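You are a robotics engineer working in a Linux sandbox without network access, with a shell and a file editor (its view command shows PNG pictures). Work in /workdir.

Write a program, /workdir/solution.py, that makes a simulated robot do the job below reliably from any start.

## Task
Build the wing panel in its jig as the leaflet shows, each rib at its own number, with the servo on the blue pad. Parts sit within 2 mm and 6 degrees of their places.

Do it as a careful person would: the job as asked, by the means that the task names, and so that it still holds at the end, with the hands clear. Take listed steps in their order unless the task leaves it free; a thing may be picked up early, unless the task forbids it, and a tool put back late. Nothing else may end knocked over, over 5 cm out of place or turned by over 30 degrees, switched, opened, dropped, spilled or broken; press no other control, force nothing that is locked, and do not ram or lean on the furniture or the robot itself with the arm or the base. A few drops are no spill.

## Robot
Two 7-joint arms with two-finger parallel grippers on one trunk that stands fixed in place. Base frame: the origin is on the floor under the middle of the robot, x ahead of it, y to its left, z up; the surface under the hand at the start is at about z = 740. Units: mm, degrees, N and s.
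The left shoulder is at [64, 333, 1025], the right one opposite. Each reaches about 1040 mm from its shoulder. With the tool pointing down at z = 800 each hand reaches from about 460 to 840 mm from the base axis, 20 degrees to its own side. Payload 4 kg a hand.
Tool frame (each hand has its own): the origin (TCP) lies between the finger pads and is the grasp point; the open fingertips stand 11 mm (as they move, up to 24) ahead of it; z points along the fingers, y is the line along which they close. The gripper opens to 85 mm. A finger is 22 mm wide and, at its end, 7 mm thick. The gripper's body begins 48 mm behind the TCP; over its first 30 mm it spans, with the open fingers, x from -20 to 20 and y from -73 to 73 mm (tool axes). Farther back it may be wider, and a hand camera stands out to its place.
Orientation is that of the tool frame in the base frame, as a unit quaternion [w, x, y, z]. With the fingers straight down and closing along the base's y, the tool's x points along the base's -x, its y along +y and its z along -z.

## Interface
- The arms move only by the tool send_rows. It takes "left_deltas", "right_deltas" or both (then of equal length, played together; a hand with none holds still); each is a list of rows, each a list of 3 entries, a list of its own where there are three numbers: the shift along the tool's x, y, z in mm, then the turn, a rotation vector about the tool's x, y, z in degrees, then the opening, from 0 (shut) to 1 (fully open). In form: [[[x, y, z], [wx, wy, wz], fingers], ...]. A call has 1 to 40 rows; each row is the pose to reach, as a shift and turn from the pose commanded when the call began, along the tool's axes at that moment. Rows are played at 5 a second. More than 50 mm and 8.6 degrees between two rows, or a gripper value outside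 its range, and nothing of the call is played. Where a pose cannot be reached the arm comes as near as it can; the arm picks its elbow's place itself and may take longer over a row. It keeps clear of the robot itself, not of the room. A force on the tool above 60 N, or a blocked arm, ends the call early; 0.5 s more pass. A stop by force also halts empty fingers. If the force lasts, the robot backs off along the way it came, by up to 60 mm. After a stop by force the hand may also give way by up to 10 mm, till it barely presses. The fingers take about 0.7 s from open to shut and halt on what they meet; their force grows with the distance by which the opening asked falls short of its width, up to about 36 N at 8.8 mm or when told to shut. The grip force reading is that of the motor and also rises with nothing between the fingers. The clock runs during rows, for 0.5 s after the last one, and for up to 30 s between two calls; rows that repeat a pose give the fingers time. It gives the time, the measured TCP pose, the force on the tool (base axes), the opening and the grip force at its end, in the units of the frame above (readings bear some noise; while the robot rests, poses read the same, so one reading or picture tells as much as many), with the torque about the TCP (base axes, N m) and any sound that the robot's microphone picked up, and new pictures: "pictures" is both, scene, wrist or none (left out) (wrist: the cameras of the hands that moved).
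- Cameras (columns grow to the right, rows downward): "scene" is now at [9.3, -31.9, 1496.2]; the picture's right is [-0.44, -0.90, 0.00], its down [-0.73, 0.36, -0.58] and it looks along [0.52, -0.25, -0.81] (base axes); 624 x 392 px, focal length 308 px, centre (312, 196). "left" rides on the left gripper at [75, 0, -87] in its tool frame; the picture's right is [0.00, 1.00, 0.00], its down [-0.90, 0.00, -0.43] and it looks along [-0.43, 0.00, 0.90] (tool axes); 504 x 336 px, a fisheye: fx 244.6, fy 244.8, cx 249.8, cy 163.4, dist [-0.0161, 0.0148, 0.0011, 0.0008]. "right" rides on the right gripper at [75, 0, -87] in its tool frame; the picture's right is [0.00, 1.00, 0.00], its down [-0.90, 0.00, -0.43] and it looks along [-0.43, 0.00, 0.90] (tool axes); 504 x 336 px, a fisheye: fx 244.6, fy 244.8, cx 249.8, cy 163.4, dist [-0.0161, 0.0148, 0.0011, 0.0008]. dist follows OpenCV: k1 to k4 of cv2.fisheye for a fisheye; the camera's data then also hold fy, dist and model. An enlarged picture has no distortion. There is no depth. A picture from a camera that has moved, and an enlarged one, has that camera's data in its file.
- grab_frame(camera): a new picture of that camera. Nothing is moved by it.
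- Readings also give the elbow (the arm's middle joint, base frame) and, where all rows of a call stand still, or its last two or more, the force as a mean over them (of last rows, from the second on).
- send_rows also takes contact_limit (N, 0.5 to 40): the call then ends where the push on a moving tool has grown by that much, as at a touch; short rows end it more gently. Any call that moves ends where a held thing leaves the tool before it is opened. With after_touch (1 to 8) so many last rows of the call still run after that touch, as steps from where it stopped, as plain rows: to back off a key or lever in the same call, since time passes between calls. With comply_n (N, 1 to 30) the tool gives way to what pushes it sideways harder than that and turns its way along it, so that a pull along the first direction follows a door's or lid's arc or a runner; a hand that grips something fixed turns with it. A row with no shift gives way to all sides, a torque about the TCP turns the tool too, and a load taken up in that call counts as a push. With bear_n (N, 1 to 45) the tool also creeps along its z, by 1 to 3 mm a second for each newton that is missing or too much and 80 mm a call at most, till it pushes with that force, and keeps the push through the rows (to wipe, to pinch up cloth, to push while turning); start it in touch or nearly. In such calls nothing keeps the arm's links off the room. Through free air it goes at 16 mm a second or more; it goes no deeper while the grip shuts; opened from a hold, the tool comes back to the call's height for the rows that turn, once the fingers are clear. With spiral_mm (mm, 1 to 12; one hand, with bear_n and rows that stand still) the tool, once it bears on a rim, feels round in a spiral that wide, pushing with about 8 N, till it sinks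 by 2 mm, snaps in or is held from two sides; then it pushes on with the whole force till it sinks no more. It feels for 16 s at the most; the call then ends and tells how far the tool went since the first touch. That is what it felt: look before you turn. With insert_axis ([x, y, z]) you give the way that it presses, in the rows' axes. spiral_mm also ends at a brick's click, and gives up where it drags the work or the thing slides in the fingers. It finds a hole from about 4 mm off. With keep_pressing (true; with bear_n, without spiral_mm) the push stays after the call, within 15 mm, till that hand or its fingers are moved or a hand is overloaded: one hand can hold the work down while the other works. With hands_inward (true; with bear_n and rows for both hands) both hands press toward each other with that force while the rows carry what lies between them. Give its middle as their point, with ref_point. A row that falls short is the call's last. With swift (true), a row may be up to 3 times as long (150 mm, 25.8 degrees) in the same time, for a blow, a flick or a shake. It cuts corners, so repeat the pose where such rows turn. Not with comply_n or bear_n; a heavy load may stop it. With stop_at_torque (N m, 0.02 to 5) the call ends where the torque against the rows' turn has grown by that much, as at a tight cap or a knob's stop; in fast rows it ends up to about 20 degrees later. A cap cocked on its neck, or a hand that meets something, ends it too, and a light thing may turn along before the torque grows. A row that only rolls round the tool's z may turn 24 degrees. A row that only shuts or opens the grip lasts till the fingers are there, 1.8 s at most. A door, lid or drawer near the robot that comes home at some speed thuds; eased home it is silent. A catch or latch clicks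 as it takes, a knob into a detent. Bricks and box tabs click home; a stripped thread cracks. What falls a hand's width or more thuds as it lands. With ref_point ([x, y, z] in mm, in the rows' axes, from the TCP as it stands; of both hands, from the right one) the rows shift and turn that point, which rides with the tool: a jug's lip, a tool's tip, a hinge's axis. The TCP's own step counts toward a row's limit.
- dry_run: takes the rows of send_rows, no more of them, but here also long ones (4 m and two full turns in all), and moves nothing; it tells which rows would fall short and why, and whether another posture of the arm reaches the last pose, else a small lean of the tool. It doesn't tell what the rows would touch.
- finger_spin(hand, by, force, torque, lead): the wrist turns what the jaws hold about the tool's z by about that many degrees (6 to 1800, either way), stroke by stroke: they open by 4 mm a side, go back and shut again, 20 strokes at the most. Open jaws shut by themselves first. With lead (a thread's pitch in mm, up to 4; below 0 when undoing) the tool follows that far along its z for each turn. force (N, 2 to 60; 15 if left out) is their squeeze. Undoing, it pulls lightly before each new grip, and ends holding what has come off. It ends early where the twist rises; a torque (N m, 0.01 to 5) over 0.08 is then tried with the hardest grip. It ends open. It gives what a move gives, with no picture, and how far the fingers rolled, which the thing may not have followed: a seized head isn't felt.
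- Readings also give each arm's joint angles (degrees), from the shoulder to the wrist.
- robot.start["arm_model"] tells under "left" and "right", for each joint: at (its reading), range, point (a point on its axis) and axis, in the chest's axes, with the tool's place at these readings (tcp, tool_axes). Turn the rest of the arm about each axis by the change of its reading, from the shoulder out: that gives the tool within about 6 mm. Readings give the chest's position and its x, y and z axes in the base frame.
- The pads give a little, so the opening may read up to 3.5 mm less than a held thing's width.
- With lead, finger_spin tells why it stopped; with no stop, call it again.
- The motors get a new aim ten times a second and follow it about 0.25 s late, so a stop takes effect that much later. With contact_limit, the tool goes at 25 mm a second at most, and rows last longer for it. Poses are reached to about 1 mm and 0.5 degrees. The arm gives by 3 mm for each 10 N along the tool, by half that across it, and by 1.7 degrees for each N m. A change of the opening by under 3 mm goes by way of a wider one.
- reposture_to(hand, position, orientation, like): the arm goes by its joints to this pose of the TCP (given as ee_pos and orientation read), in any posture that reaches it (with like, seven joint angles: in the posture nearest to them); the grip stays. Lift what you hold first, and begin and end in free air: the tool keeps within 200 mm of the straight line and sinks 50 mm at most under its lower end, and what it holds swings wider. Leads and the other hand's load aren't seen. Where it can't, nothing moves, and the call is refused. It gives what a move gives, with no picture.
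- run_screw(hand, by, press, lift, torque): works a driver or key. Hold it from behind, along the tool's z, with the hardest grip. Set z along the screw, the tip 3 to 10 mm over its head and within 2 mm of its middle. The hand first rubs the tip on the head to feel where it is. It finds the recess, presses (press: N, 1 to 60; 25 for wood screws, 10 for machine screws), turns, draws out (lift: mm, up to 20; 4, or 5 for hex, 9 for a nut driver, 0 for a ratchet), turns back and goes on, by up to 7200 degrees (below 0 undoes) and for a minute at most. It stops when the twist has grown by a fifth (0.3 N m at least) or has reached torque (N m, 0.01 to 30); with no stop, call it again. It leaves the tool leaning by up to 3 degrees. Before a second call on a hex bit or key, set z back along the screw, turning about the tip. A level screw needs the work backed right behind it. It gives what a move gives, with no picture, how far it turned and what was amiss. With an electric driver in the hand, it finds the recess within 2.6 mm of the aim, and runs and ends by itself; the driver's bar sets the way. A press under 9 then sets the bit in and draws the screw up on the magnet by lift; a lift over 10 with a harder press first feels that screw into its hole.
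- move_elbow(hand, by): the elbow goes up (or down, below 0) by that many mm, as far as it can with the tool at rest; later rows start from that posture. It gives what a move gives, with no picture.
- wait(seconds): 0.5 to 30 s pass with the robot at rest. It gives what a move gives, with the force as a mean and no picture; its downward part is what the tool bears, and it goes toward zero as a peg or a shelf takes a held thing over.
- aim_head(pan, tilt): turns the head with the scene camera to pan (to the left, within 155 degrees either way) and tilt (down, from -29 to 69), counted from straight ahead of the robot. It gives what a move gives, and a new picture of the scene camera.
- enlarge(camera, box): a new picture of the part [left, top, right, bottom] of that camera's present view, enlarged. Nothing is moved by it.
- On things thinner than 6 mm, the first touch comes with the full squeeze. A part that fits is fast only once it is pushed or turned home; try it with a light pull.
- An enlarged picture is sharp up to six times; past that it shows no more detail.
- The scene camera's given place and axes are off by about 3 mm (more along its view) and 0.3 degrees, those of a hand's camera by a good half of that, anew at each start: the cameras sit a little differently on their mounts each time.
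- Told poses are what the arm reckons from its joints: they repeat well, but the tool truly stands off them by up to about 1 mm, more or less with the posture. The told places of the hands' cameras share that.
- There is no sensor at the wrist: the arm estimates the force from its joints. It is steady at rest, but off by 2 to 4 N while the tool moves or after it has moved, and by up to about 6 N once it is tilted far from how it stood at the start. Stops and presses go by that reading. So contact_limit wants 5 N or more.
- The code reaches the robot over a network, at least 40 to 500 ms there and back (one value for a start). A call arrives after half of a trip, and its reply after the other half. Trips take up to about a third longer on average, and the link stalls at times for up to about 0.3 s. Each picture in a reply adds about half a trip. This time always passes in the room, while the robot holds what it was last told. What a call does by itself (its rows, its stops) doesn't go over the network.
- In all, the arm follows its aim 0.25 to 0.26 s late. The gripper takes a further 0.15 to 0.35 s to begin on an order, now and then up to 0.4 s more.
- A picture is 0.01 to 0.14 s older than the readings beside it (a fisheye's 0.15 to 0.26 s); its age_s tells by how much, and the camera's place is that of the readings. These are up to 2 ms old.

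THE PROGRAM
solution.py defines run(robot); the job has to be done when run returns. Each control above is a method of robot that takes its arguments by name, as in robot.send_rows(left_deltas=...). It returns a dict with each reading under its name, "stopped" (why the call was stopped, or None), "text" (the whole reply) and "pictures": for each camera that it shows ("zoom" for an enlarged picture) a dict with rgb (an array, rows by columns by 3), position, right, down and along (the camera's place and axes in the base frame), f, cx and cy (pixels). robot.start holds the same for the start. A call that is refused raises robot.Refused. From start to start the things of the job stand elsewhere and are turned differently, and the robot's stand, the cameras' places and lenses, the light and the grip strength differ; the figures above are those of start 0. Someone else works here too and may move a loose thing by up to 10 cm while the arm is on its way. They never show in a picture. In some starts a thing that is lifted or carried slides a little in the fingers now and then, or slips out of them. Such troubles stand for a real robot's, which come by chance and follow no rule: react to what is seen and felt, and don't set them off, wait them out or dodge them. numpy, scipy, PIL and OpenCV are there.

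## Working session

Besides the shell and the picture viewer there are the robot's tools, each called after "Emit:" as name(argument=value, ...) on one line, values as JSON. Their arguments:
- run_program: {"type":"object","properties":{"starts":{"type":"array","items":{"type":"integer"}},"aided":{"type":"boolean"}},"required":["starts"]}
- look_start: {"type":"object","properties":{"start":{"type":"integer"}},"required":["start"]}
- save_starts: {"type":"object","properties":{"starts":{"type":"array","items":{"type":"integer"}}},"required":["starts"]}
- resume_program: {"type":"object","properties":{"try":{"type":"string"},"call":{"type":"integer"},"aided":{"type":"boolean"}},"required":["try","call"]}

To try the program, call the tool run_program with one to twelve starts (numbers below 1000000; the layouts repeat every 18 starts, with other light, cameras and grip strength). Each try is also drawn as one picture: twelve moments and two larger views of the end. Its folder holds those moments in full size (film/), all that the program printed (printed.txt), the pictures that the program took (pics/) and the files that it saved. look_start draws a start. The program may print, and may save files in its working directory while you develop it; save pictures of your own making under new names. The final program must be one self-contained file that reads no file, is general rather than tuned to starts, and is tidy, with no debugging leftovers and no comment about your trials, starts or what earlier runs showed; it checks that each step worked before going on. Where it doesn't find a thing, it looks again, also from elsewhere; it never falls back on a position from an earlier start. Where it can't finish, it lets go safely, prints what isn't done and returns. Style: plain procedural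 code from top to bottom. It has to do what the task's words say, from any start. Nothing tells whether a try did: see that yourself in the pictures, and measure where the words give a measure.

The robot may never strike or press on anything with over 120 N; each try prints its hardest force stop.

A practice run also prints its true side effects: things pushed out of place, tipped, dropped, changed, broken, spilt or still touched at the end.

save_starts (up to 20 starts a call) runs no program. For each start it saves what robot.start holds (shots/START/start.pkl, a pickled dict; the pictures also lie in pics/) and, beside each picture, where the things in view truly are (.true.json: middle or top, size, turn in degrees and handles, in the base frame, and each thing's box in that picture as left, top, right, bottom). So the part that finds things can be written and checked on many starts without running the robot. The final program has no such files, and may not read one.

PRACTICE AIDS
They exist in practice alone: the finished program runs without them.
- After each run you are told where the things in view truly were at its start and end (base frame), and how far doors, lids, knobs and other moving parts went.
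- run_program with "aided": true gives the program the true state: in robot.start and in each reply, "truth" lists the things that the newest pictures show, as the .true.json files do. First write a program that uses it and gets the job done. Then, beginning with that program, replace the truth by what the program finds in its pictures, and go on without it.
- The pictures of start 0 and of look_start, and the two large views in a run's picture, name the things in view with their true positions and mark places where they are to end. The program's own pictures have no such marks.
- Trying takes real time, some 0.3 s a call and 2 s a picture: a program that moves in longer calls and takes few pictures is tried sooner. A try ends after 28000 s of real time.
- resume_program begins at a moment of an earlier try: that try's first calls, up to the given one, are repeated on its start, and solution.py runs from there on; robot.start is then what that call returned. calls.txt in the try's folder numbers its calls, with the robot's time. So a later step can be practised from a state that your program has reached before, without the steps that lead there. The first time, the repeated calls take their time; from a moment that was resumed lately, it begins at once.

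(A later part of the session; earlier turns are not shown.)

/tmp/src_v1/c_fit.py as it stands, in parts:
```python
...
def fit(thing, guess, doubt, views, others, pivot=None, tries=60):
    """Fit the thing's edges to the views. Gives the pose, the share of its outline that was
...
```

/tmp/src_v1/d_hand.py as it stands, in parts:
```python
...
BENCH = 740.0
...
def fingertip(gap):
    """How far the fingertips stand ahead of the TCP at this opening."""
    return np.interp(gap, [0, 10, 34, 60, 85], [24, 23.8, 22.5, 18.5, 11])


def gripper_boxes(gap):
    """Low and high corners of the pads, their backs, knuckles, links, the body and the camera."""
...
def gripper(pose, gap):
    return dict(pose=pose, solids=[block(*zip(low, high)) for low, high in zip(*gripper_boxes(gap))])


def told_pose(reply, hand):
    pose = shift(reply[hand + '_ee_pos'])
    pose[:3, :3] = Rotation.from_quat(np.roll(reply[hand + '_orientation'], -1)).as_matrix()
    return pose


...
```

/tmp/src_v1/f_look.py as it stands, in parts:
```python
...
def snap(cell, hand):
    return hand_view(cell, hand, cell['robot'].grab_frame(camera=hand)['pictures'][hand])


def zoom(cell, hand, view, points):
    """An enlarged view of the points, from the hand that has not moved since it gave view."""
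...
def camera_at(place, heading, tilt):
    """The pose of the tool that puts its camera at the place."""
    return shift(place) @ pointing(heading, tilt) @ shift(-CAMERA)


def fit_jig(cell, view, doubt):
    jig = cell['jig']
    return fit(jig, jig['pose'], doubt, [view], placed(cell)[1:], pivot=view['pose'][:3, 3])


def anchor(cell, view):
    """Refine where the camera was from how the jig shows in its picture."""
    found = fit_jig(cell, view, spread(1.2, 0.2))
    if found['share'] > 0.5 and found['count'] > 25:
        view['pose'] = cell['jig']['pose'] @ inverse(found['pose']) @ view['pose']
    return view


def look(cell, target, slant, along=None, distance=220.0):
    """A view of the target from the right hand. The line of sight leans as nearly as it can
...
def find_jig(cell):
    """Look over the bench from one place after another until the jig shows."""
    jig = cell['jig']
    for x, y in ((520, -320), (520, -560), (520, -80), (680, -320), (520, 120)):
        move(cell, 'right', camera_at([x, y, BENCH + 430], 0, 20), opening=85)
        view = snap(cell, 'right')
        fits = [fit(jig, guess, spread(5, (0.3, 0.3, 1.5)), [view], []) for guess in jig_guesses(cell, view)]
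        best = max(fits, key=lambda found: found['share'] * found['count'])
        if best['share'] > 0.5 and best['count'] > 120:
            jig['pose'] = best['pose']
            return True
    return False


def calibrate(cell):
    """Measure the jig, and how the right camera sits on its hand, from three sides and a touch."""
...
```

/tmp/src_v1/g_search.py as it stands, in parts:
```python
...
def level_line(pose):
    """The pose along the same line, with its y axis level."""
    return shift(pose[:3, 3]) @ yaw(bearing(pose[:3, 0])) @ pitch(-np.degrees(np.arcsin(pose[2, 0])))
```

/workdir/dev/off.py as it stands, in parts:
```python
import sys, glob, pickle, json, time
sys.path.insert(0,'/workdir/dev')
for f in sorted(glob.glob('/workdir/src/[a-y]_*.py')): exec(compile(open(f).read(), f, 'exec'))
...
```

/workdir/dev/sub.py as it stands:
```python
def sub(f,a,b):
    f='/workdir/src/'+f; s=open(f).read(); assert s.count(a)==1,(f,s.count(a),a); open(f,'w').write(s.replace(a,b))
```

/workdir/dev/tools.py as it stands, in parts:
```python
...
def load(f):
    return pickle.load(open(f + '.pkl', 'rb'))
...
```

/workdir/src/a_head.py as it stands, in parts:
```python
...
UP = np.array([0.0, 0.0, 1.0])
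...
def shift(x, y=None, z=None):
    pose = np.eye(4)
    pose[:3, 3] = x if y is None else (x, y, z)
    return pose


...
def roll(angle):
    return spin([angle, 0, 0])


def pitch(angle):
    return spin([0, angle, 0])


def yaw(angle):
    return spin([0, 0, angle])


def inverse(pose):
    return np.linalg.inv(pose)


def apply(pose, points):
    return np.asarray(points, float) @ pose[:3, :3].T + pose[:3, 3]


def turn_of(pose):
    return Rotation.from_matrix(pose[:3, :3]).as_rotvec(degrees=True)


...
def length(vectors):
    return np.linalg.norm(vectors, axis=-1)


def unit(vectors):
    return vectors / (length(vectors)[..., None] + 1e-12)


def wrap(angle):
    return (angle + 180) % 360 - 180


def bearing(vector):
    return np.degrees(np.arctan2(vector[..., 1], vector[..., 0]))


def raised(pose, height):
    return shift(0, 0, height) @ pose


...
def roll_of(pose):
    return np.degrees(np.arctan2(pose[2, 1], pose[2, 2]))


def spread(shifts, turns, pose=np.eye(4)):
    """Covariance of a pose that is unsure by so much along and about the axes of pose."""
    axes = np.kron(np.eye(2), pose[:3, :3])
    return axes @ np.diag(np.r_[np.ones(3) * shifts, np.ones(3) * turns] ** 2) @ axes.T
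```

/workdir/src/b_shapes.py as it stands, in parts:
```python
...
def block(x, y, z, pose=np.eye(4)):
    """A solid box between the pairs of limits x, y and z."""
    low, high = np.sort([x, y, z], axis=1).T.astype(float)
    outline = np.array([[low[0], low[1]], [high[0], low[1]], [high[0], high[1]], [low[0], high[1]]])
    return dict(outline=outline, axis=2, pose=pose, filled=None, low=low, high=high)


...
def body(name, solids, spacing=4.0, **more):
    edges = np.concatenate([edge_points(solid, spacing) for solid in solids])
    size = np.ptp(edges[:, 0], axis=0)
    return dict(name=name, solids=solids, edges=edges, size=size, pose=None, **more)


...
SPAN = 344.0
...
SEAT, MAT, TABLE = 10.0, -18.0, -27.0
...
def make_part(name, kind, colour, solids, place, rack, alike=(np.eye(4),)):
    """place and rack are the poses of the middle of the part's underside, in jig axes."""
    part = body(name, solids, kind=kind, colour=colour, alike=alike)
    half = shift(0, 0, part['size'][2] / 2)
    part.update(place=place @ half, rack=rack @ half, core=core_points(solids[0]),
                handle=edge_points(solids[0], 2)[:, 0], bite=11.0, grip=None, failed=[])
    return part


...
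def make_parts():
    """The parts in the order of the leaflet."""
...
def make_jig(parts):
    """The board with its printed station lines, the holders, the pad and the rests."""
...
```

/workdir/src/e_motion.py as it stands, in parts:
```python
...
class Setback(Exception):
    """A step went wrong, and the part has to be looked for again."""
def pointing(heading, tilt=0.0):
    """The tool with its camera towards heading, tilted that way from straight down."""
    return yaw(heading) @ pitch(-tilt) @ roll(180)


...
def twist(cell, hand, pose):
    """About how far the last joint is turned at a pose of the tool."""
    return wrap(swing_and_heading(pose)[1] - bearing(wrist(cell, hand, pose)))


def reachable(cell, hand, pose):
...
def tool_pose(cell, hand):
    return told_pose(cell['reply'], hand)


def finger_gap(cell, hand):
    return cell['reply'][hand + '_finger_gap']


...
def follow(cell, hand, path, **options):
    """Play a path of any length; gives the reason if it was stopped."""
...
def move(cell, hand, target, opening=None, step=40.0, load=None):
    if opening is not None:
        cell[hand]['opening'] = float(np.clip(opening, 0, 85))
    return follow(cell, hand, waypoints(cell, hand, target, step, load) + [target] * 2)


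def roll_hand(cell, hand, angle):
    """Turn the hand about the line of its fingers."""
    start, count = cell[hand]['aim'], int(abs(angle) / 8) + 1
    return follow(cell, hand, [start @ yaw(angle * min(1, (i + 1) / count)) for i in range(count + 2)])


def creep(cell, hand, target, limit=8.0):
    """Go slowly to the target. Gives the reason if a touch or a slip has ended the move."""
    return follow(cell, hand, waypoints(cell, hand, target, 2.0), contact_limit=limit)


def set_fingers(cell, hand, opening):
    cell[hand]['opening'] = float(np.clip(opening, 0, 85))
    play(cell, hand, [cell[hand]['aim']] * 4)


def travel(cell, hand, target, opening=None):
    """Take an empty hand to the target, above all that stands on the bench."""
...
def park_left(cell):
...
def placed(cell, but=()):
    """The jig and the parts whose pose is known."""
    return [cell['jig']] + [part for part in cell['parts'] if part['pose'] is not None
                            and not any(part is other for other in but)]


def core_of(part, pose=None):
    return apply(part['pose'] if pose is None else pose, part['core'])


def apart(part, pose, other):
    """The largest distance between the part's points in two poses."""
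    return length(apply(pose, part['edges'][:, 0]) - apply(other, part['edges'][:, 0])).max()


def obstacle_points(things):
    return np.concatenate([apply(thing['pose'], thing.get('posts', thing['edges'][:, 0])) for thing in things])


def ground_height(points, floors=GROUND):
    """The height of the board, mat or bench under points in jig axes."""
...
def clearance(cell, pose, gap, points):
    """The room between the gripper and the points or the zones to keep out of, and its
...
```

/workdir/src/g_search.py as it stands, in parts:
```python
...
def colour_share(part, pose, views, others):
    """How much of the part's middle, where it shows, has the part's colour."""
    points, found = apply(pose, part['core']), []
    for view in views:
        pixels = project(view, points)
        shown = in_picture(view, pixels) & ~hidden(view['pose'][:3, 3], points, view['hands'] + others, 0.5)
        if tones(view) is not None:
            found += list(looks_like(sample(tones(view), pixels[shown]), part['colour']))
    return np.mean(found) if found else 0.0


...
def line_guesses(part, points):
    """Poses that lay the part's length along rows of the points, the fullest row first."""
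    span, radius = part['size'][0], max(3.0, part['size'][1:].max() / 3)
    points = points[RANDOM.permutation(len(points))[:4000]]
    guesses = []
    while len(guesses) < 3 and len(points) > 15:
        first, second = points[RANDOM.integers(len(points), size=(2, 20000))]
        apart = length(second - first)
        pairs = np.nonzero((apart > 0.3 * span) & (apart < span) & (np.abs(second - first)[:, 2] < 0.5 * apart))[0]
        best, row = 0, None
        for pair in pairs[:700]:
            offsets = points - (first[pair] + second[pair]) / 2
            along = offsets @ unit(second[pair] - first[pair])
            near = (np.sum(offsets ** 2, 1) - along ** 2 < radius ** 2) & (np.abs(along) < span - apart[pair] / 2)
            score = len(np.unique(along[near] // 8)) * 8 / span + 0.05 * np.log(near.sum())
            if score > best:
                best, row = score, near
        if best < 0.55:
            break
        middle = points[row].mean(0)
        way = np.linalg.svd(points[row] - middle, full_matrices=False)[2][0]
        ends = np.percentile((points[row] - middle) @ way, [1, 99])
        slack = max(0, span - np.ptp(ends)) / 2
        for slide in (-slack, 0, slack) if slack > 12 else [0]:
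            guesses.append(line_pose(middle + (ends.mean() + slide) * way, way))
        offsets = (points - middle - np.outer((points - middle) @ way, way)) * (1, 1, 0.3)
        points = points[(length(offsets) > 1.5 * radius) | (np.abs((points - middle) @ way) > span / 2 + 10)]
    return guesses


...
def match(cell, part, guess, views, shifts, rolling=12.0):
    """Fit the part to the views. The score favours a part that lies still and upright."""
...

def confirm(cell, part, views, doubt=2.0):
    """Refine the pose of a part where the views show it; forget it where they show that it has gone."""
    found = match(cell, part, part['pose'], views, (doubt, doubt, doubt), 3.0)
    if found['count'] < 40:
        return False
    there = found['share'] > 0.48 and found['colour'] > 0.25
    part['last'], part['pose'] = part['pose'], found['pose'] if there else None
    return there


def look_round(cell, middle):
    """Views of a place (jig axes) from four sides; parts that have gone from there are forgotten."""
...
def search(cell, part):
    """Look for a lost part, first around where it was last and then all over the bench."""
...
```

```bash
cd /workdir; cat > src/h_grasp.py <<'EOF'

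# ---------------------------------------------------------------- choosing a grip
# A grip is the pose of the part in the axes of the tool that holds it.

def held_at(grip):
    """How far along the part from its middle the pads are."""
    return apply(inverse(grip), [0, 0, 20])[0]


def goal_for(cell, part, grip, width, obstacles):
    """The pose at its place in which the right hand can set the part down with this grip."""
    if abs(held_at(grip)) > 0.3 * part['size'][0] + 5:
        return None
    goals = []
    for alike in part['alike']:
        goal = cell['jig']['pose'] @ part['place'] @ alike
        tool = goal @ inverse(grip)
        if (tool[2, 2] < -0.75 and abs(tool[2, 1]) < 0.15
                and all(reachable(cell, 'right', raised(tool, z)) for z in (0, 35))
                and min(clearance(cell, tool, width + 3, obstacles)) > 0.3):
            goals.append((abs(wrap(bearing(tool[:3, 0]) - 60)), goal))
    return min(goals, key=lambda goal: goal[0])[1] if goals else None


def grasp_options(part):
    """Ways to take the part from above, the plainest first."""
    half, bulk = part['size'][0] / 2, part['size'][1:].max()
    best_spot = 68 - half if part['kind'] == 'rib' else 0
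    spots = best_spot + np.arange(-20, 21) * (5.0 if part['kind'] == 'rib' else 9.5)
    spots = [0.0] if part['kind'] == 'servo' else spots[np.abs(spots) < half]
    bites = {part['bite'], 4.5 if part['kind'] in ('rib', 'comb') else part['bite']}
    options = []
    for quarter in (0, 90, 180, 270):
        slope = wrap(roll_of(part['pose']) + quarter)
        for lean in {0, round(slope / 2), round(slope)}:
            slack = slope - lean
            if abs(lean) < 48 and abs(slack) < (46 if part['kind'] == 'top' else 28):
                cost = abs(lean) / 10 + abs(slack) * bulk / 150
                options += [(cost + abs(spot - best_spot) / 30 + abs(tilt) / 9 + (part['bite'] - bite) / 2,
                             quarter, slack, spot, heading, tilt, bite)
                            for spot in spots for heading in (0, 180) for bite in bites
                            for tilt in (-30, -20, -10, 0, 8, 16, 24, 34, 46)]
    return sorted(options)


def grasp_poses(part, quarter, slack, spot, heading, tilt, bite):
    """The tool's pose, the part's pose once the pads have squared it up, the room that it
    takes between them and how much of its lower side they cover."""
    near = part['handle'][np.abs(part['handle'][:, 0] - spot) < 11]
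    seen, squared = apply(roll(slack - quarter), near), apply(roll(-quarter), near)
    middle, span = (seen.min(0) + seen.max(0)) / 2, np.ptp(seen[:, 1])
    depth = max(seen[:, 2].min() - (2.5 if part['kind'] == 'edge' else 1.0), seen[:, 2].max() - bite)
    shoulder = min(seen[side * (seen[:, 1] - middle[1]) > span / 2 - 1.5, 2].max() for side in (-1, 1))
    width, frame = np.ptp(squared[:, 1]), part['pose'] @ roll(quarter - slack)
    tool = frame @ shift(spot, middle[1], depth) @ pointing(heading, tilt) @ shift(0, 0, -fingertip(width))
    held = frame @ shift((middle - (squared.min(0) + squared.max(0)) / 2) * (0, 1, 1)) @ roll(-quarter)
    return dict(tool=tool, held=held, width=width, span=span,
                bite=shoulder - depth + 11 * abs(np.sin(np.radians(tilt))))


def plan_grasp(cell, part, more=()):
    """The best way for the right hand to take the part; None if there is no room for the fingers."""
    others = obstacle_points(placed(cell, [part]))
    around = np.concatenate([others, obstacle_points([part, *more])])
    around = around[length(around - part['pose'][:3, 3]) < part['size'][0] / 2 + 220]
    best = None
    for cost, *option in grasp_options(part):
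        if best is not None and cost >= best['cost']:
            break
        grasp = grasp_poses(part, *option)
        if grasp['tool'][2, 2] > -0.6 or not all(
                reachable(cell, 'right', grasp['tool'] @ shift(0, 0, z)) for z in (0, -45)):
            continue
        floor = clearance(cell, grasp['tool'], grasp['width'], around[:0])[1]
        lift = max(0, -floor)
        tool, bite = raised(grasp['tool'], lift), grasp['bite'] - lift
        if bite < 1.7:
            continue
        room, opening = max((min(3.5, clearance(cell, tool, grasp['span'] + spare, around)[0]) + spare / 100,
                             grasp['span'] + spare) for spare in (12, 8, 4.5))
        if room < 0.8:
            continue
        grip = inverse(tool) @ grasp['held']
        cost += max(0, 3 - room) + max(0, 3.5 - bite) + max(0, lift - 3) / 2 + abs(twist(cell, 'right', tool)) / 150
        cost += 15 * (goal_for(cell, part, grip, grasp['width'], others) is None)
        cost += 6 * sum(length(tried[:3, 3] - tool[:3, 3]) + length(turn_of(inverse(tried) @ tool)) < 18
                        for tried in part['tried'])
        if best is None or cost < best['cost']:
            best = dict(cost=cost, tool=tool, grip=grip, width=grasp['width'], opening=opening, grounded=floor < 0.8)
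    return best


# ---------------------------------------------------------------- taking and carrying

def holding(cell, hand):
    return cell[hand]['opening'] == 0 and finger_gap(cell, hand) > 1.2


def let_go(cell, hand, opening, back=45.0):
    set_fingers(cell, hand, opening)
    move(cell, hand, cell[hand]['aim'] @ shift(0, 0, -back), step=15)


def take(cell, hand, grasp):
    """Go in along the fingers from the pose before the grasp and shut them; gives the grip."""
    tool, grounded = grasp['tool'], grasp['grounded']
    move(cell, hand, tool @ shift(0, 0, -24), step=15)
    stopped = creep(cell, hand, raised(tool, -4 * grounded), limit=6 if grounded else 8)
    sunk = (inverse(tool) @ tool_pose(cell, hand))[2, 3]
    if stopped and sunk < -3:
        let_go(cell, hand, grasp['opening'])
        raise Setback('the fingers met something')
    if stopped and grounded:
        move(cell, hand, raised(cell[hand]['aim'], -1.2))
    set_fingers(cell, hand, 0)
    if not max(1.2, grasp['width'] - 3.8) < finger_gap(cell, hand) < grasp['width'] + 1.8:
        let_go(cell, hand, grasp['opening'])
        raise Setback('the fingers missed it')
    return grasp['grip'] if grounded else shift(0, 0, -sunk) @ grasp['grip']


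def pick(cell, part, grasp):
    """Look at the part once more from just above it, and take it with the right hand."""
    part['tried'].append(grasp['tool'])
    travel(cell, 'right', grasp['tool'] @ shift(0, 0, -45), grasp['opening'])
    turns = np.degrees(2 / part['size'][0])
    found = fit(part, part['pose'], spread((1, 1.5, 0.7), (1, turns / 2, 2 * turns), level_line(part['pose'])),
                [snap(cell, 'right')], placed(cell, [part]))
    if found['count'] > 12 and found['share'] < 0.4:
        raise Setback('it has moved')
    error = inverse(grasp['tool']) @ found['pose'] @ inverse(part['pose']) @ grasp['tool']
    part['grip'] = take(cell, 'right', dict(grasp, tool=grasp['tool'] @ shift(0, error[1, 3], 0)))
    forget(part)


def check_hold(cell, part):
    part['last'] = tool_pose(cell, 'right') @ part['grip']
    if not holding(cell, 'right'):
        part['grip'] = None
        raise Setback('it slipped out of the fingers')


def haul(cell, part, pose, step=35.0):
    """Move the held part to a pose."""
    stopped = move(cell, 'right', pose @ inverse(part['grip']), step=step, load=part['grip'][:3, 3])
    check_hold(cell, part)
    if stopped:
        raise Setback('it did not get through')


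def aloft(cell, part, pose):
    """The pose, raised if need be so that the part passes over everything."""
    top = obstacle_points(placed(cell, [part]))[:, 2].max()
    return raised(pose, max(0, top + 12 - apply(pose, part['edges'][:, 0])[:, 2].min()))


def carry(cell, part, pose):
    """Lift the held part, draw it away from the leaflet and take it to above the pose."""
    now = aloft(cell, part, cell['right']['aim'] @ part['grip'])
    haul(cell, part, now, step=12)
    beyond = apply(inverse(cell['jig']['pose']), now[:3, 3])[0] + part['size'][0] / 2 - 205
    if beyond > 0:
        haul(cell, part, shift(-beyond * cell['jig']['pose'][:3, 0]) @ now)
    haul(cell, part, aloft(cell, part, pose))


def measure_held(cell, part, tool, grip, views, unsure):
    """The grip of a tool on the part, refined from views."""
    pose = tool @ grip
    axes = np.c_[pose[:3, 0], tool[:3, 1], np.cross(pose[:3, 0], tool[:3, 1])]
    sliding, tipping = unsure * (2 if part['size'][0] == SPAN else 1), np.degrees(3 * unsure / part['size'][0])
    for scale in (1, 9):
        doubt = scale * spread((sliding, 0.7, unsure), (0.6, tipping, 0.35), axes)
        found = fit(part, pose, doubt, views, placed(cell, [part]), pivot=apply(tool, [0, 0, 18]), tries=150)
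        if found['count'] < 25:
            return grip
        if found['share'] > 0.5:
            return inverse(tool) @ found['pose']
    raise Setback('it does not show in the fingers')


# ---------------------------------------------------------------- gripping anew

def level_quarter(line, grip):
    """The quarter turns of a part about the line that bring the tool holding it nearest to upright."""
    return min((0, 90, 180, 270), key=lambda angle: (line @ roll(angle) @ inverse(grip))[2, 2])


def spare_places(cell, part):
    """Poses (jig axes) where the held part can be laid: on its rests, or on free and level ground."""
    back = inverse(cell['jig']['pose'])
    now, quarter = back @ part['last'], level_quarter(np.eye(4), part['grip'])
    others = cKDTree(apply(back, obstacle_points(placed(cell, [part])[1:] or [cell['jig']]))[:, :2])
    taken = cKDTree(apply(back, obstacle_points(placed(cell, [part])))[:, :2])
    if quarter == 0 and part['kind'] in ('rib', 'comb') and others.query(core_of(part, part['rack'])[:, :2])[0].min() > 12:
        yield part['rack']
    spots = [(np.hypot(x - now[0, 3], y - now[1, 3]) + abs(wrap(angle - bearing(now[:3, 0]))) + abs(y) / 3, x, y, angle)
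             for x in range(-120, 130, 20) for y in range(-700, 420, 12) for angle in (0, 90, 180, 270)]
    for _, x, y, angle in sorted(spots):
        pose = shift(x, y, 0) @ yaw(angle) @ roll(quarter)
        points = apply(pose, part['edges'][::3, 0])
        ground = ground_height(np.concatenate([points + (8, 8, 0), points - (8, 8, 0)]))
        if (np.ptp(ground) == 0 and ground[0] in (MAT, TABLE) and points[:, 0].max() < 215
                and taken.query(points[:, :2])[0].min() > 22):
            yield raised(pose, ground[0] - points[:, 2].min())


def put_aside(cell, part):
    """Lay the held part down where it is easy to take again."""
    check_hold(cell, part)
    obstacles, opening = obstacle_points(placed(cell, [part])), finger_gap(cell, 'right') + 8
    for place in spare_places(cell, part):
        pose = cell['jig']['pose'] @ place
        tool = pose @ inverse(part['grip'])
        if (all(reachable(cell, 'right', raised(tool, z)) for z in (0, 70))
                and clearance(cell, tool, opening, obstacles)[0] > 2):
            carry(cell, part, pose)
            haul(cell, part, raised(pose, 14), step=15)
            creep(cell, 'right', raised(tool, -6), limit=6)
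            part.update(pose=pose, grip=None)
            let_go(cell, 'right', opening)
            return
    raise Setback('there is no room to lay it down')


def lay_down(cell, hand):
    """Let whatever the hand holds down till it touches, and release it there."""
    creep(cell, hand, raised(cell[hand]['aim'], BENCH + 15 - cell[hand]['aim'][2, 3]), limit=6)
    let_go(cell, hand, finger_gap(cell, hand) + 10)


def plan_turnover(cell, part):
    """Where the right hand offers the part, by how much it lies over there, and how the
    left hand holds one end of it."""
    half = part['size'][0] / 2
    for end in sorted((-1, 1), key=lambda end: end * held_at(part['grip'])):
        stub = part['handle'][end * part['handle'][:, 0] > half - 18]
        tips = np.r_[end * (half - 18), (stub.min(0) + stub.max(0))[1:] / 2]
        hold = shift(tips) @ yaw(90 - 90 * end) @ pitch(-90) @ shift(0, 0, -fingertip(5))
        for x, y in ((20, 215), (20, 130), (-40, 215), (80, 130), (20, 300), (20, 40)):
            line = cell['jig']['pose'] @ shift(x, y, 0) @ yaw(90 * end) @ pitch(-30 * end)
            quarter = level_quarter(line, part['grip'])
            offered = raised(aloft(cell, part, line @ roll(quarter)), 25)
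            poses = dict(right=offered @ inverse(part['grip']), left=offered @ hold @ yaw(end * quarter))
            if half - end * held_at(part['grip']) > 50 and all(
                    reachable(cell, hand, pose @ shift(0, 0, z)) for hand, pose in poses.items() for z in (0, -50)):
                return offered, end * quarter, hold, np.ptp(stub[:, 1])
    raise Setback('the left hand cannot reach it')


def turn_over(cell, part):
    """Pass a part that lies on its side or back to the left hand, which rolls it upright,
    and take it again."""
    offered, angle, hold, width = plan_turnover(cell, part)
    carry(cell, part, offered)
    move(cell, 'left', offered @ hold @ yaw(angle) @ shift(0, 0, -50), opening=width + 26)
    views = [snap(cell, 'left'), snap(cell, 'right')]
    part['grip'] = measure_held(cell, part, tool_pose(cell, 'right'), part['grip'], views, 2.0)
    joint = cell['reply']['left_joint angles'][6]
    first, last = min(((last - angle + whole, last) for last in (0, 180, -180) for whole in (0, 360, -360)),
                      key=lambda rolls: np.abs(np.add(rolls, joint)).max() + abs(rolls[1]) / 20)
    roll_hand(cell, 'left', first)
    check_hold(cell, part)
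    hold = hold @ yaw(last)
    grip = take(cell, 'left', dict(tool=part['last'] @ hold, grip=inverse(hold), width=width,
                                   opening=width + 26, grounded=False))
    part['grip'] = None
    let_go(cell, 'right', finger_gap(cell, 'right') + 14, back=60)
    roll_hand(cell, 'left', last - first)
    for _ in range(3):
        tool, views = tool_pose(cell, 'left'), [snap(cell, 'left'), snap(cell, 'right')]
        if not holding(cell, 'left'):
            raise Setback('it slipped out of the left hand')
        part['pose'] = tool @ measure_held(cell, part, tool, grip, views, 2.0)
        grasp = plan_grasp(cell, part, [gripper(tool, width + 20)])
        if grasp is None:
            break
        try:
            pick(cell, part, grasp)
        except Setback:
            continue
        let_go(cell, 'left', width + 20, back=60)
        park_left(cell)
        return
    raise Setback('the right hand could not take it back')
EOF
cat > src/i_seat.py <<'EOF'

# ---------------------------------------------------------------- setting a part in the jig

ENTRY = dict(comb=7.0, edge=6.0, rib=13.0, servo=19.0, top=5.5)
RETRIES = [(0, 0), (0, 0), (0.35, 0.4), (-0.35, -0.4), (0.35, -0.5), (-0.35, 0.5)]


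def nearest_goal(cell, part, pose):
    goals = [cell['jig']['pose'] @ part['place'] @ alike for alike in part['alike']]
    return min(goals, key=lambda goal: length(turn_of(inverse(goal) @ pose)))


def heights(cell, part, pose):
    """How far the points along the middle of the part are above their seat."""
    return (core_of(part, pose) - core_of(part, nearest_goal(cell, part, pose)))[:, 2]


def seated(cell, part):
    pose = part['pose']
    if pose is None:
        return False
    goal = nearest_goal(cell, part, pose)
    askew = part['size'][0] < SPAN and length(turn_of(inverse(goal) @ pose)) > 5
    return (length(pose[:3, 3] - goal[:3, 3]) < 1.6 and apart(part, pose, goal) < 3
            and heights(cell, part, pose).max() < 1.6 and not askew)


def watch(cell, part):
    """Bring the left hand's camera to where it sees the part's place from the side."""
    jig = cell['jig']['pose']
    x, y, _ = part['place'][:3, 3]
    if part['size'][0] == SPAN:
        sides = (max(x - 190, -150), x - 125, min(x + 130, 145), x - 60)
        poses = [jig @ camera_at([side, 270, 210], -90, 50) for side in sides]
    else:
        poses = [jig @ camera_at([30, max(250, y + 260), 200], -90, 65)]
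    move(cell, 'left', next((pose for pose in poses if reachable(cell, 'left', pose)), poses[-1]), opening=85)
    view = snap(cell, 'left')
    found = fit_jig(cell, view, spread(3, 0.4))
    if found['share'] > 0.45:
        correction, tool = jig @ inverse(found['pose']), tool_pose(cell, 'left')
        cell['left']['mount'] = inverse(tool) @ correction @ tool @ cell['left']['mount']
        view['pose'] = correction @ view['pose']
    cell['watch'] = view


def both_views(cell, part, pose):
    """The right hand's view, and the left hand's enlargement of the part and what is under it."""
    points = apply(pose, part['edges'][:, 0])
    points = np.concatenate([points + (0, 0, 8), points - (0, 0, 35), points + (12, 12, 0), points - (12, 12, 0)])
    return [anchor(cell, snap(cell, 'right')), anchor(cell, zoom(cell, 'left', cell['watch'], points))]


def measure_in_right(cell, part, unsure):
    """Refine the grip of the right hand; gives the pose of the part."""
    check_hold(cell, part)
    tool = tool_pose(cell, 'right')
    part['grip'] = measure_held(cell, part, tool, part['grip'], both_views(cell, part, part['last']), unsure)
    return tool @ part['grip']


def lower(cell, part, goal):
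    """Line the held part up above its seat and let it down till it bears; whether it is home.
    A rib keeps a little behind its place until its nose has passed the leading edge."""
    along, entry = cell['jig']['pose'][:3, 0] * (part['kind'] == 'rib'), ENTRY[part['kind']]
    for _ in range(3):
        haul(cell, part, shift(0.5 * along) @ raised(goal, entry + 3), step=10)
        before = part['grip']
        measure_in_right(cell, part, 0.8)
        if apart(part, part['grip'], before) < 0.6:
            break
    path = [shift(np.interp(z, (6.5, 8.5), (-0.15, 0.5)) * along + z * UP) @ goal @ inverse(part['grip'])
            for z in np.arange(entry + 1.5, -7, -1.4)]
    follow(cell, 'right', path, contact_limit=10)
    above = heights(cell, part, measure_in_right(cell, part, 1.0))
    return above.min() < 0.7 and above.max() < 2.4


def seat(cell, part):
    """Carry the held part to its place, set it in and let go; whether the grip allowed that."""
    obstacles, width = obstacle_points(placed(cell, [part])), finger_gap(cell, 'right')
    goal = goal_for(cell, part, part['grip'], width, obstacles)
    if goal is None:
        return False
    carry(cell, part, raised(goal, ENTRY[part['kind']] + 8))
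    watch(cell, part)
    measure_in_right(cell, part, 2.0)
    for x, y in RETRIES:
        if goal_for(cell, part, part['grip'], width - 2, obstacles) is None:
            return False
        if lower(cell, part, shift(cell['jig']['pose'][:3, :3] @ (x, y, 0)) @ goal):
            break
        haul(cell, part, raised(part['last'], ENTRY[part['kind']]), step=5)
    else:
        raise Setback('it does not go in')
    part.update(pose=tool_pose(cell, 'right') @ part['grip'], grip=None)
    let_go(cell, 'right', width + 4.5, back=50)
    confirm(cell, part, both_views(cell, part, part['pose']), 1.0)
    return True
EOF
cat > src/k_run.py <<'EOF'

# ---------------------------------------------------------------- what is in the way

def overlap(part, pose, other):
    """Where along the part, at this pose, another one crosses it, and how far above it."""
    offsets = core_of(other)[:, None] - core_of(part, pose)
    crossing = length(offsets[..., :2]) < 4
    return part['core'][crossing.any(0), 0], offsets[crossing][:, 2].mean() if crossing.any() else 0.0


def way_out(cell, part, other):
    """How far the part has to slide along itself to come out from under another one;
    infinite if the other one has to go first."""
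    spots, above = overlap(part, part['pose'], other)
    if above < 1.5:
        return 0.0
    loose = length(part['pose'][:3, 3] - nearest_goal(cell, part, part['pose'])[:3, 3]) > 15
    ends = [end for end in (-1, 1) if loose and seated(cell, other) and np.all(end * spots > 60)]
    return -ends[0] * (part['size'][0] / 2 - np.abs(spots).min() + 25) if ends else np.inf


def uppermost(cell, part):
    """The part itself if it can be lifted, or else the top one of those that lie on it."""
    for _ in cell['parts']:
        covers = [other for other in placed(cell, [part])[1:] if np.isinf(way_out(cell, part, other))]
        part = covers[-1] if covers else part
    return part


def intruder(cell, part):
    """A later part that lies across this one's place."""
    later = cell['parts'][[other is part for other in cell['parts']].index(True) + 1:]
    goal = cell['jig']['pose'] @ part['place']
    return next((other for other in later if other['pose'] is not None and len(overlap(part, goal, other)[0])), None)


def neighbour(cell, part):
    """The nearest part that could be in the way of the fingers."""
    own = cKDTree(core_of(part))
    gaps = [(own.query(core_of(other))[0].min() + 15 * seated(cell, other), other) for other in placed(cell, [part])[1:]]
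    gap, nearest = min(gaps, key=lambda pair: pair[0], default=(np.inf, None))
    if gap > 40:
        raise Setback('there is no room for the fingers')
    return nearest


# ---------------------------------------------------------------- the job

TRIES = 10


def make_cell(robot):
    parts = make_parts()
    cell = dict(robot=robot, reply=robot.start, jig=make_jig(parts), parts=parts)
    for hand in ('left', 'right'):
        shoulder = np.add(robot.start['arm_model'][hand]['point'][1], robot.start['chest position'])
        cell[hand] = dict(aim=told_pose(robot.start, hand), opening=85.0, shoulder=shoulder, mount=np.eye(4))
    return cell


def survey(cell):
    """See which parts are on their rests; the others count as lost."""
    jig, views = cell['jig']['pose'], []
    for x, y, slant in ((10, 320, (0, 0.4)), (10, 320, (0, -0.3)), (20, -320, (0, 0.3)), (20, -320, (0, -0.4))):
        views += look(cell, apply(jig, [x, y, 0]), slant, jig[:3, 0])
    for part in cell['parts']:
        part['last'] = part['pose'] = jig @ part['rack']
    for part in cell['parts']:
        if (part['kind'] == 'servo' or not confirm(cell, part, views, 1.0)
                or length(part['pose'][:3, 3] - part['last'][:3, 3]) > 3.5):
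            part['pose'] = None


def inspect(cell):
    """Look the jig and the wing over; what has shifted is measured anew or counts as lost."""
    jig, before = cell['jig'], cell['jig']['pose']
    park_left(cell)
    if not all(view['anchored'] for view in look(cell, apply(before, [50, 0, 0]), (0.2, 0), distance=300)):
        riding = [part for part in cell['parts'] if seated(cell, part)]
        if find_jig(cell):
            moved = inverse(before) @ jig['pose']
            jig['pose'] = before @ shift(*moved[:2, 3], 0) @ yaw(bearing(moved[:3, 0]))
        for part in riding:
            part['pose'] = jig['pose'] @ inverse(before) @ part['pose']
    look_round(cell, (30, 0))


def locate(cell, part):
    """Make sure where the part is now."""
    pose = part['pose']
    if pose is not None:
        across = unit(np.cross(pose[:3, 0], UP))[:2]
        views = [view for side in (-0.35, 0.35) for view in look(cell, pose[:3, 3], side * across, pose[:3, 0], 190)]
        if confirm(cell, part, views):
            return
    forget(part)
    if not search(cell, part):
        raise Setback('it was not found')


def fetch(cell, part, grasp):
    """Take the part, and draw it out if its end lies under the wing."""
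    slide = max((way_out(cell, part, other) for other in placed(cell, [part])[1:]), key=abs, default=0)
    pick(cell, part, grasp)
    if 0 < abs(slide) < np.inf:
        haul(cell, part, raised(part['last'], 1.5) @ shift(slide, 0, 0), step=5)


def advance(cell, part):
    """Take one step towards getting the part into its place."""
    park_left(cell)
    locate(cell, part)
    if seated(cell, part):
        return
    first = uppermost(cell, intruder(cell, part) or part)
    if first is part:
        grasp = plan_grasp(cell, part)
        first = part if grasp else uppermost(cell, neighbour(cell, part))
    if first is not part:
        locate(cell, first)
        grasp = plan_grasp(cell, first)
    if grasp is None:
        raise Setback('there is no room for the fingers')
    fetch(cell, first, grasp)
    if first is part and min((part['grip'] @ alike)[2, 2] for alike in part['alike']) > -0.5:
        turn_over(cell, part)
    if first is not part or not seat(cell, part):
        park_left(cell)
        put_aside(cell, first)


def free_hands(cell):
    """Lay down whatever the hands still hold."""
    if holding(cell, 'left'):
        lay_down(cell, 'left')
    park_left(cell)
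    for part in cell['parts']:
        if part['grip'] is not None:
            try:
                put_aside(cell, part)
            except Setback:
                part['grip'] = None
    if holding(cell, 'right'):
        lay_down(cell, 'right')


def build(cell):
    """Work on the first part that is not in its place, until a last look shows them all there."""
    tries, searched, inspected = {part['name']: 0 for part in cell['parts']}, set(), False
    while True:
        for part in cell['parts']:
            if part['pose'] is None and part['name'] not in searched and not search(cell, part):
                searched.add(part['name'])
        part = next((part for part in cell['parts'] if not seated(cell, part)), None)
        if part is None and not inspected:
            inspect(cell)
            inspected = True
        elif part is None or tries[part['name']] >= TRIES:
            return
        else:
            tries[part['name']] += 1 if part['pose'] is not None else TRIES / 2
            inspected = False
            try:
                advance(cell, part)
            except (Setback, cell['robot'].Refused) as trouble:
                print(f"{part['name']}: {trouble}")
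                forget(part)
                free_hands(cell)
                if length(part['last'][:2, 3] - cell['jig']['pose'][:2, 3]) < 230 + part['size'][0] / 2:
                    inspect(cell)


def run(robot):
    cell = make_cell(robot)
    park_left(cell)
    if not find_jig(cell) or not calibrate(cell):
        print('Not done: the jig was not found, so nothing is built.')
        return
    survey(cell)
    build(cell)
    park_left(cell)
    travel(cell, 'right', cell['jig']['pose'] @ shift(-40, -150, 220) @ pointing(0), opening=85)
    missing = [part['name'] for part in cell['parts'] if not seated(cell, part)]
    print('Not done, out of place: ' + ', '.join(missing) if missing else 'The wing panel is built.')
EOF
python3 - <<'EOF'
import sys; sys.path.insert(0,'/workdir/dev')
from sub import sub
sub('b_shapes.py',"failed=[]","tried=[]")
sub('f_look.py',"""    if found['share'] > 0.5 and found['count'] > 25:
        view['pose']""","""    view['anchored'] = found['share'] > 0.5 and found['count'] > 25
    if view['anchored']:
        view['pose']""")
sub('f_look.py',"fit(jig, guess, spread(5, (0.3, 0.3, 1.5)), [view], [])","fit(jig, guess, spread(5, (0.3, 0.3, 1.5)), [view], [])")
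sub('g_search.py',"return np.mean(found) if found else 0.0","return np.mean(found) if found else 0.6")
sub('g_search.py',"""def confirm(cell, part, views, doubt=2.0):
    \"\"\"Refine the pose of a part where the views show it; forget it where they show that it has gone.\"\"\"
    found = match(cell, part, part['pose'], views, (doubt, doubt, doubt), 3.0)
    if found['count'] < 40:
        return False
    there = found['share'] > 0.48 and found['colour'] > 0.25
    part['last'], part['pose'] = part['pose'], found['pose'] if there else None
    return there
""","""def forget(part):
    if part['pose'] is not None:
        part.update(last=part['pose'], pose=None)


def confirm(cell, part, views, doubt=2.0):
    \"\"\"Refine the pose of a part where the views show it; forget it where they show that it has gone.\"\"\"
    found = match(cell, part, part['pose'], views, (doubt, doubt, doubt), 3.0) if views else dict(count=0)
    if found['count'] < 40:
        return False
    forget(part)
    if found['share'] > 0.48 and found['colour'] > 0.25:
        part['pose'] = found['pose']
    return part['pose'] is not None
""")
sub('g_search.py',"""        apart = length(second - first)
        pairs = np.nonzero((apart > 0.3 * span) & (apart < span) & (np.abs(second - first)[:, 2] < 0.5 * apart))[0]""","""        gaps = length(second - first)
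        pairs = np.nonzero((gaps > 0.3 * span) & (gaps < span) & (np.abs(second - first)[:, 2] < 0.5 * gaps))[0]""")
sub('g_search.py',"span - apart[pair] / 2","span - gaps[pair] / 2")
sub('d_hand.py',"""    return dict(pose=pose, solids=[block(*zip(low, high)) for low, high in zip(*gripper_boxes(gap))])""","""    return dict(pose=pose, solids=[block(*zip(low, high)) for low, high in zip(*gripper_boxes(gap))])""")
sub('h_grasp.py',"[gripper(tool, width + 20)])","[dict(body('hand', gripper(tool, width + 20)['solids']), pose=tool)])")
EOF
ls shots | head -30; ls shots/1 shots/1/pics; python3 -c "
import json;d=json.load(open('/workdir/shots/8/pics/000_scene.true.json'));print(json.dumps(d)[:1500])"
```

```text
0
1
10
11
12
13
14
15
16
17
2
3
4
5
6
7
8
9
shots/1:
pics
start.pkl

shots/1/pics:
000_left.json
000_left.png
000_left.true.json
000_right.json
000_right.png
000_right.true.json
000_scene.json
000_scene.png
000_scene.true.json
{"time_s": 0.0, "things": [{"name": "leading edge strip", "centre": [640.0, -562.0, 765.0], "size": [344.0, 8.0, 9.0], "yaw": -180.0, "tilt": 0, "foot_top_z": [761.0, 770.0], "box": [362, 118, 418, 187]}, {"name": "dark comb spar", "centre": [640.0, -593.0, 767.0], "size": [344.0, 5.0, 13.0], "yaw": 180.0, "tilt": 0, "foot_top_z": [761.0, 774.0], "box": [369, 116, 426, 184]}, {"name": "red comb spar", "centre": [640.0, -622.0, 765.0], "size": [344.0, 3.0, 9.0], "yaw": 180.0, "tilt": 0, "foot_top_z": [761.0, 770.0], "box": [376, 115, 433, 181]}, {"name": "trailing edge strip", "centre": [640.0, -658.0, 763.0], "size": [344.0, 18.0, 5.0], "yaw": -180.0, "tilt": 0, "foot_top_z": [761.0, 766.0], "box": [383, 113, 444, 178]}, {"name": "carbon spar", "centre": [734.0, -755.0, 751.0], "size": [344.0, 5.0, 5.0], "yaw": 159.0, "tilt": 0, "foot_top_z":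 [749.0, 754.0], "box": [408, 95, 431, 155]}, {"name": "spruce stringer", "centre": [684.0, -774.0, 750.0], "size": [344.0, 4.0, 4.0], "yaw": 167.0, "tilt": 11, "foot_top_z": [740.0, 760.0], "box": [412, 103, 453, 161]}, {"name": "spruce stringer", "centre": [663.0, -778.0, 750.0], "size": [344.0, 4.0, 4.0], "yaw": -13.0, "tilt": 10, "foot_top_z": [740.0, 759.0], "box": [417, 105, 457, 166]}, {"name": "wing rib", "centre": [722.0, -25.0, 767.0], "size": [3.0, 170.0, 21.0], "yaw": -90.0, "tilt": 0, "foot_top_z": [757.0, 778.0], "box": [217, 161, 231, 200]}, {"name": "wing rib", "centre": [722.0, 55.0, 767.0], "size": [3.0, 164.0, 21.0], "y
```

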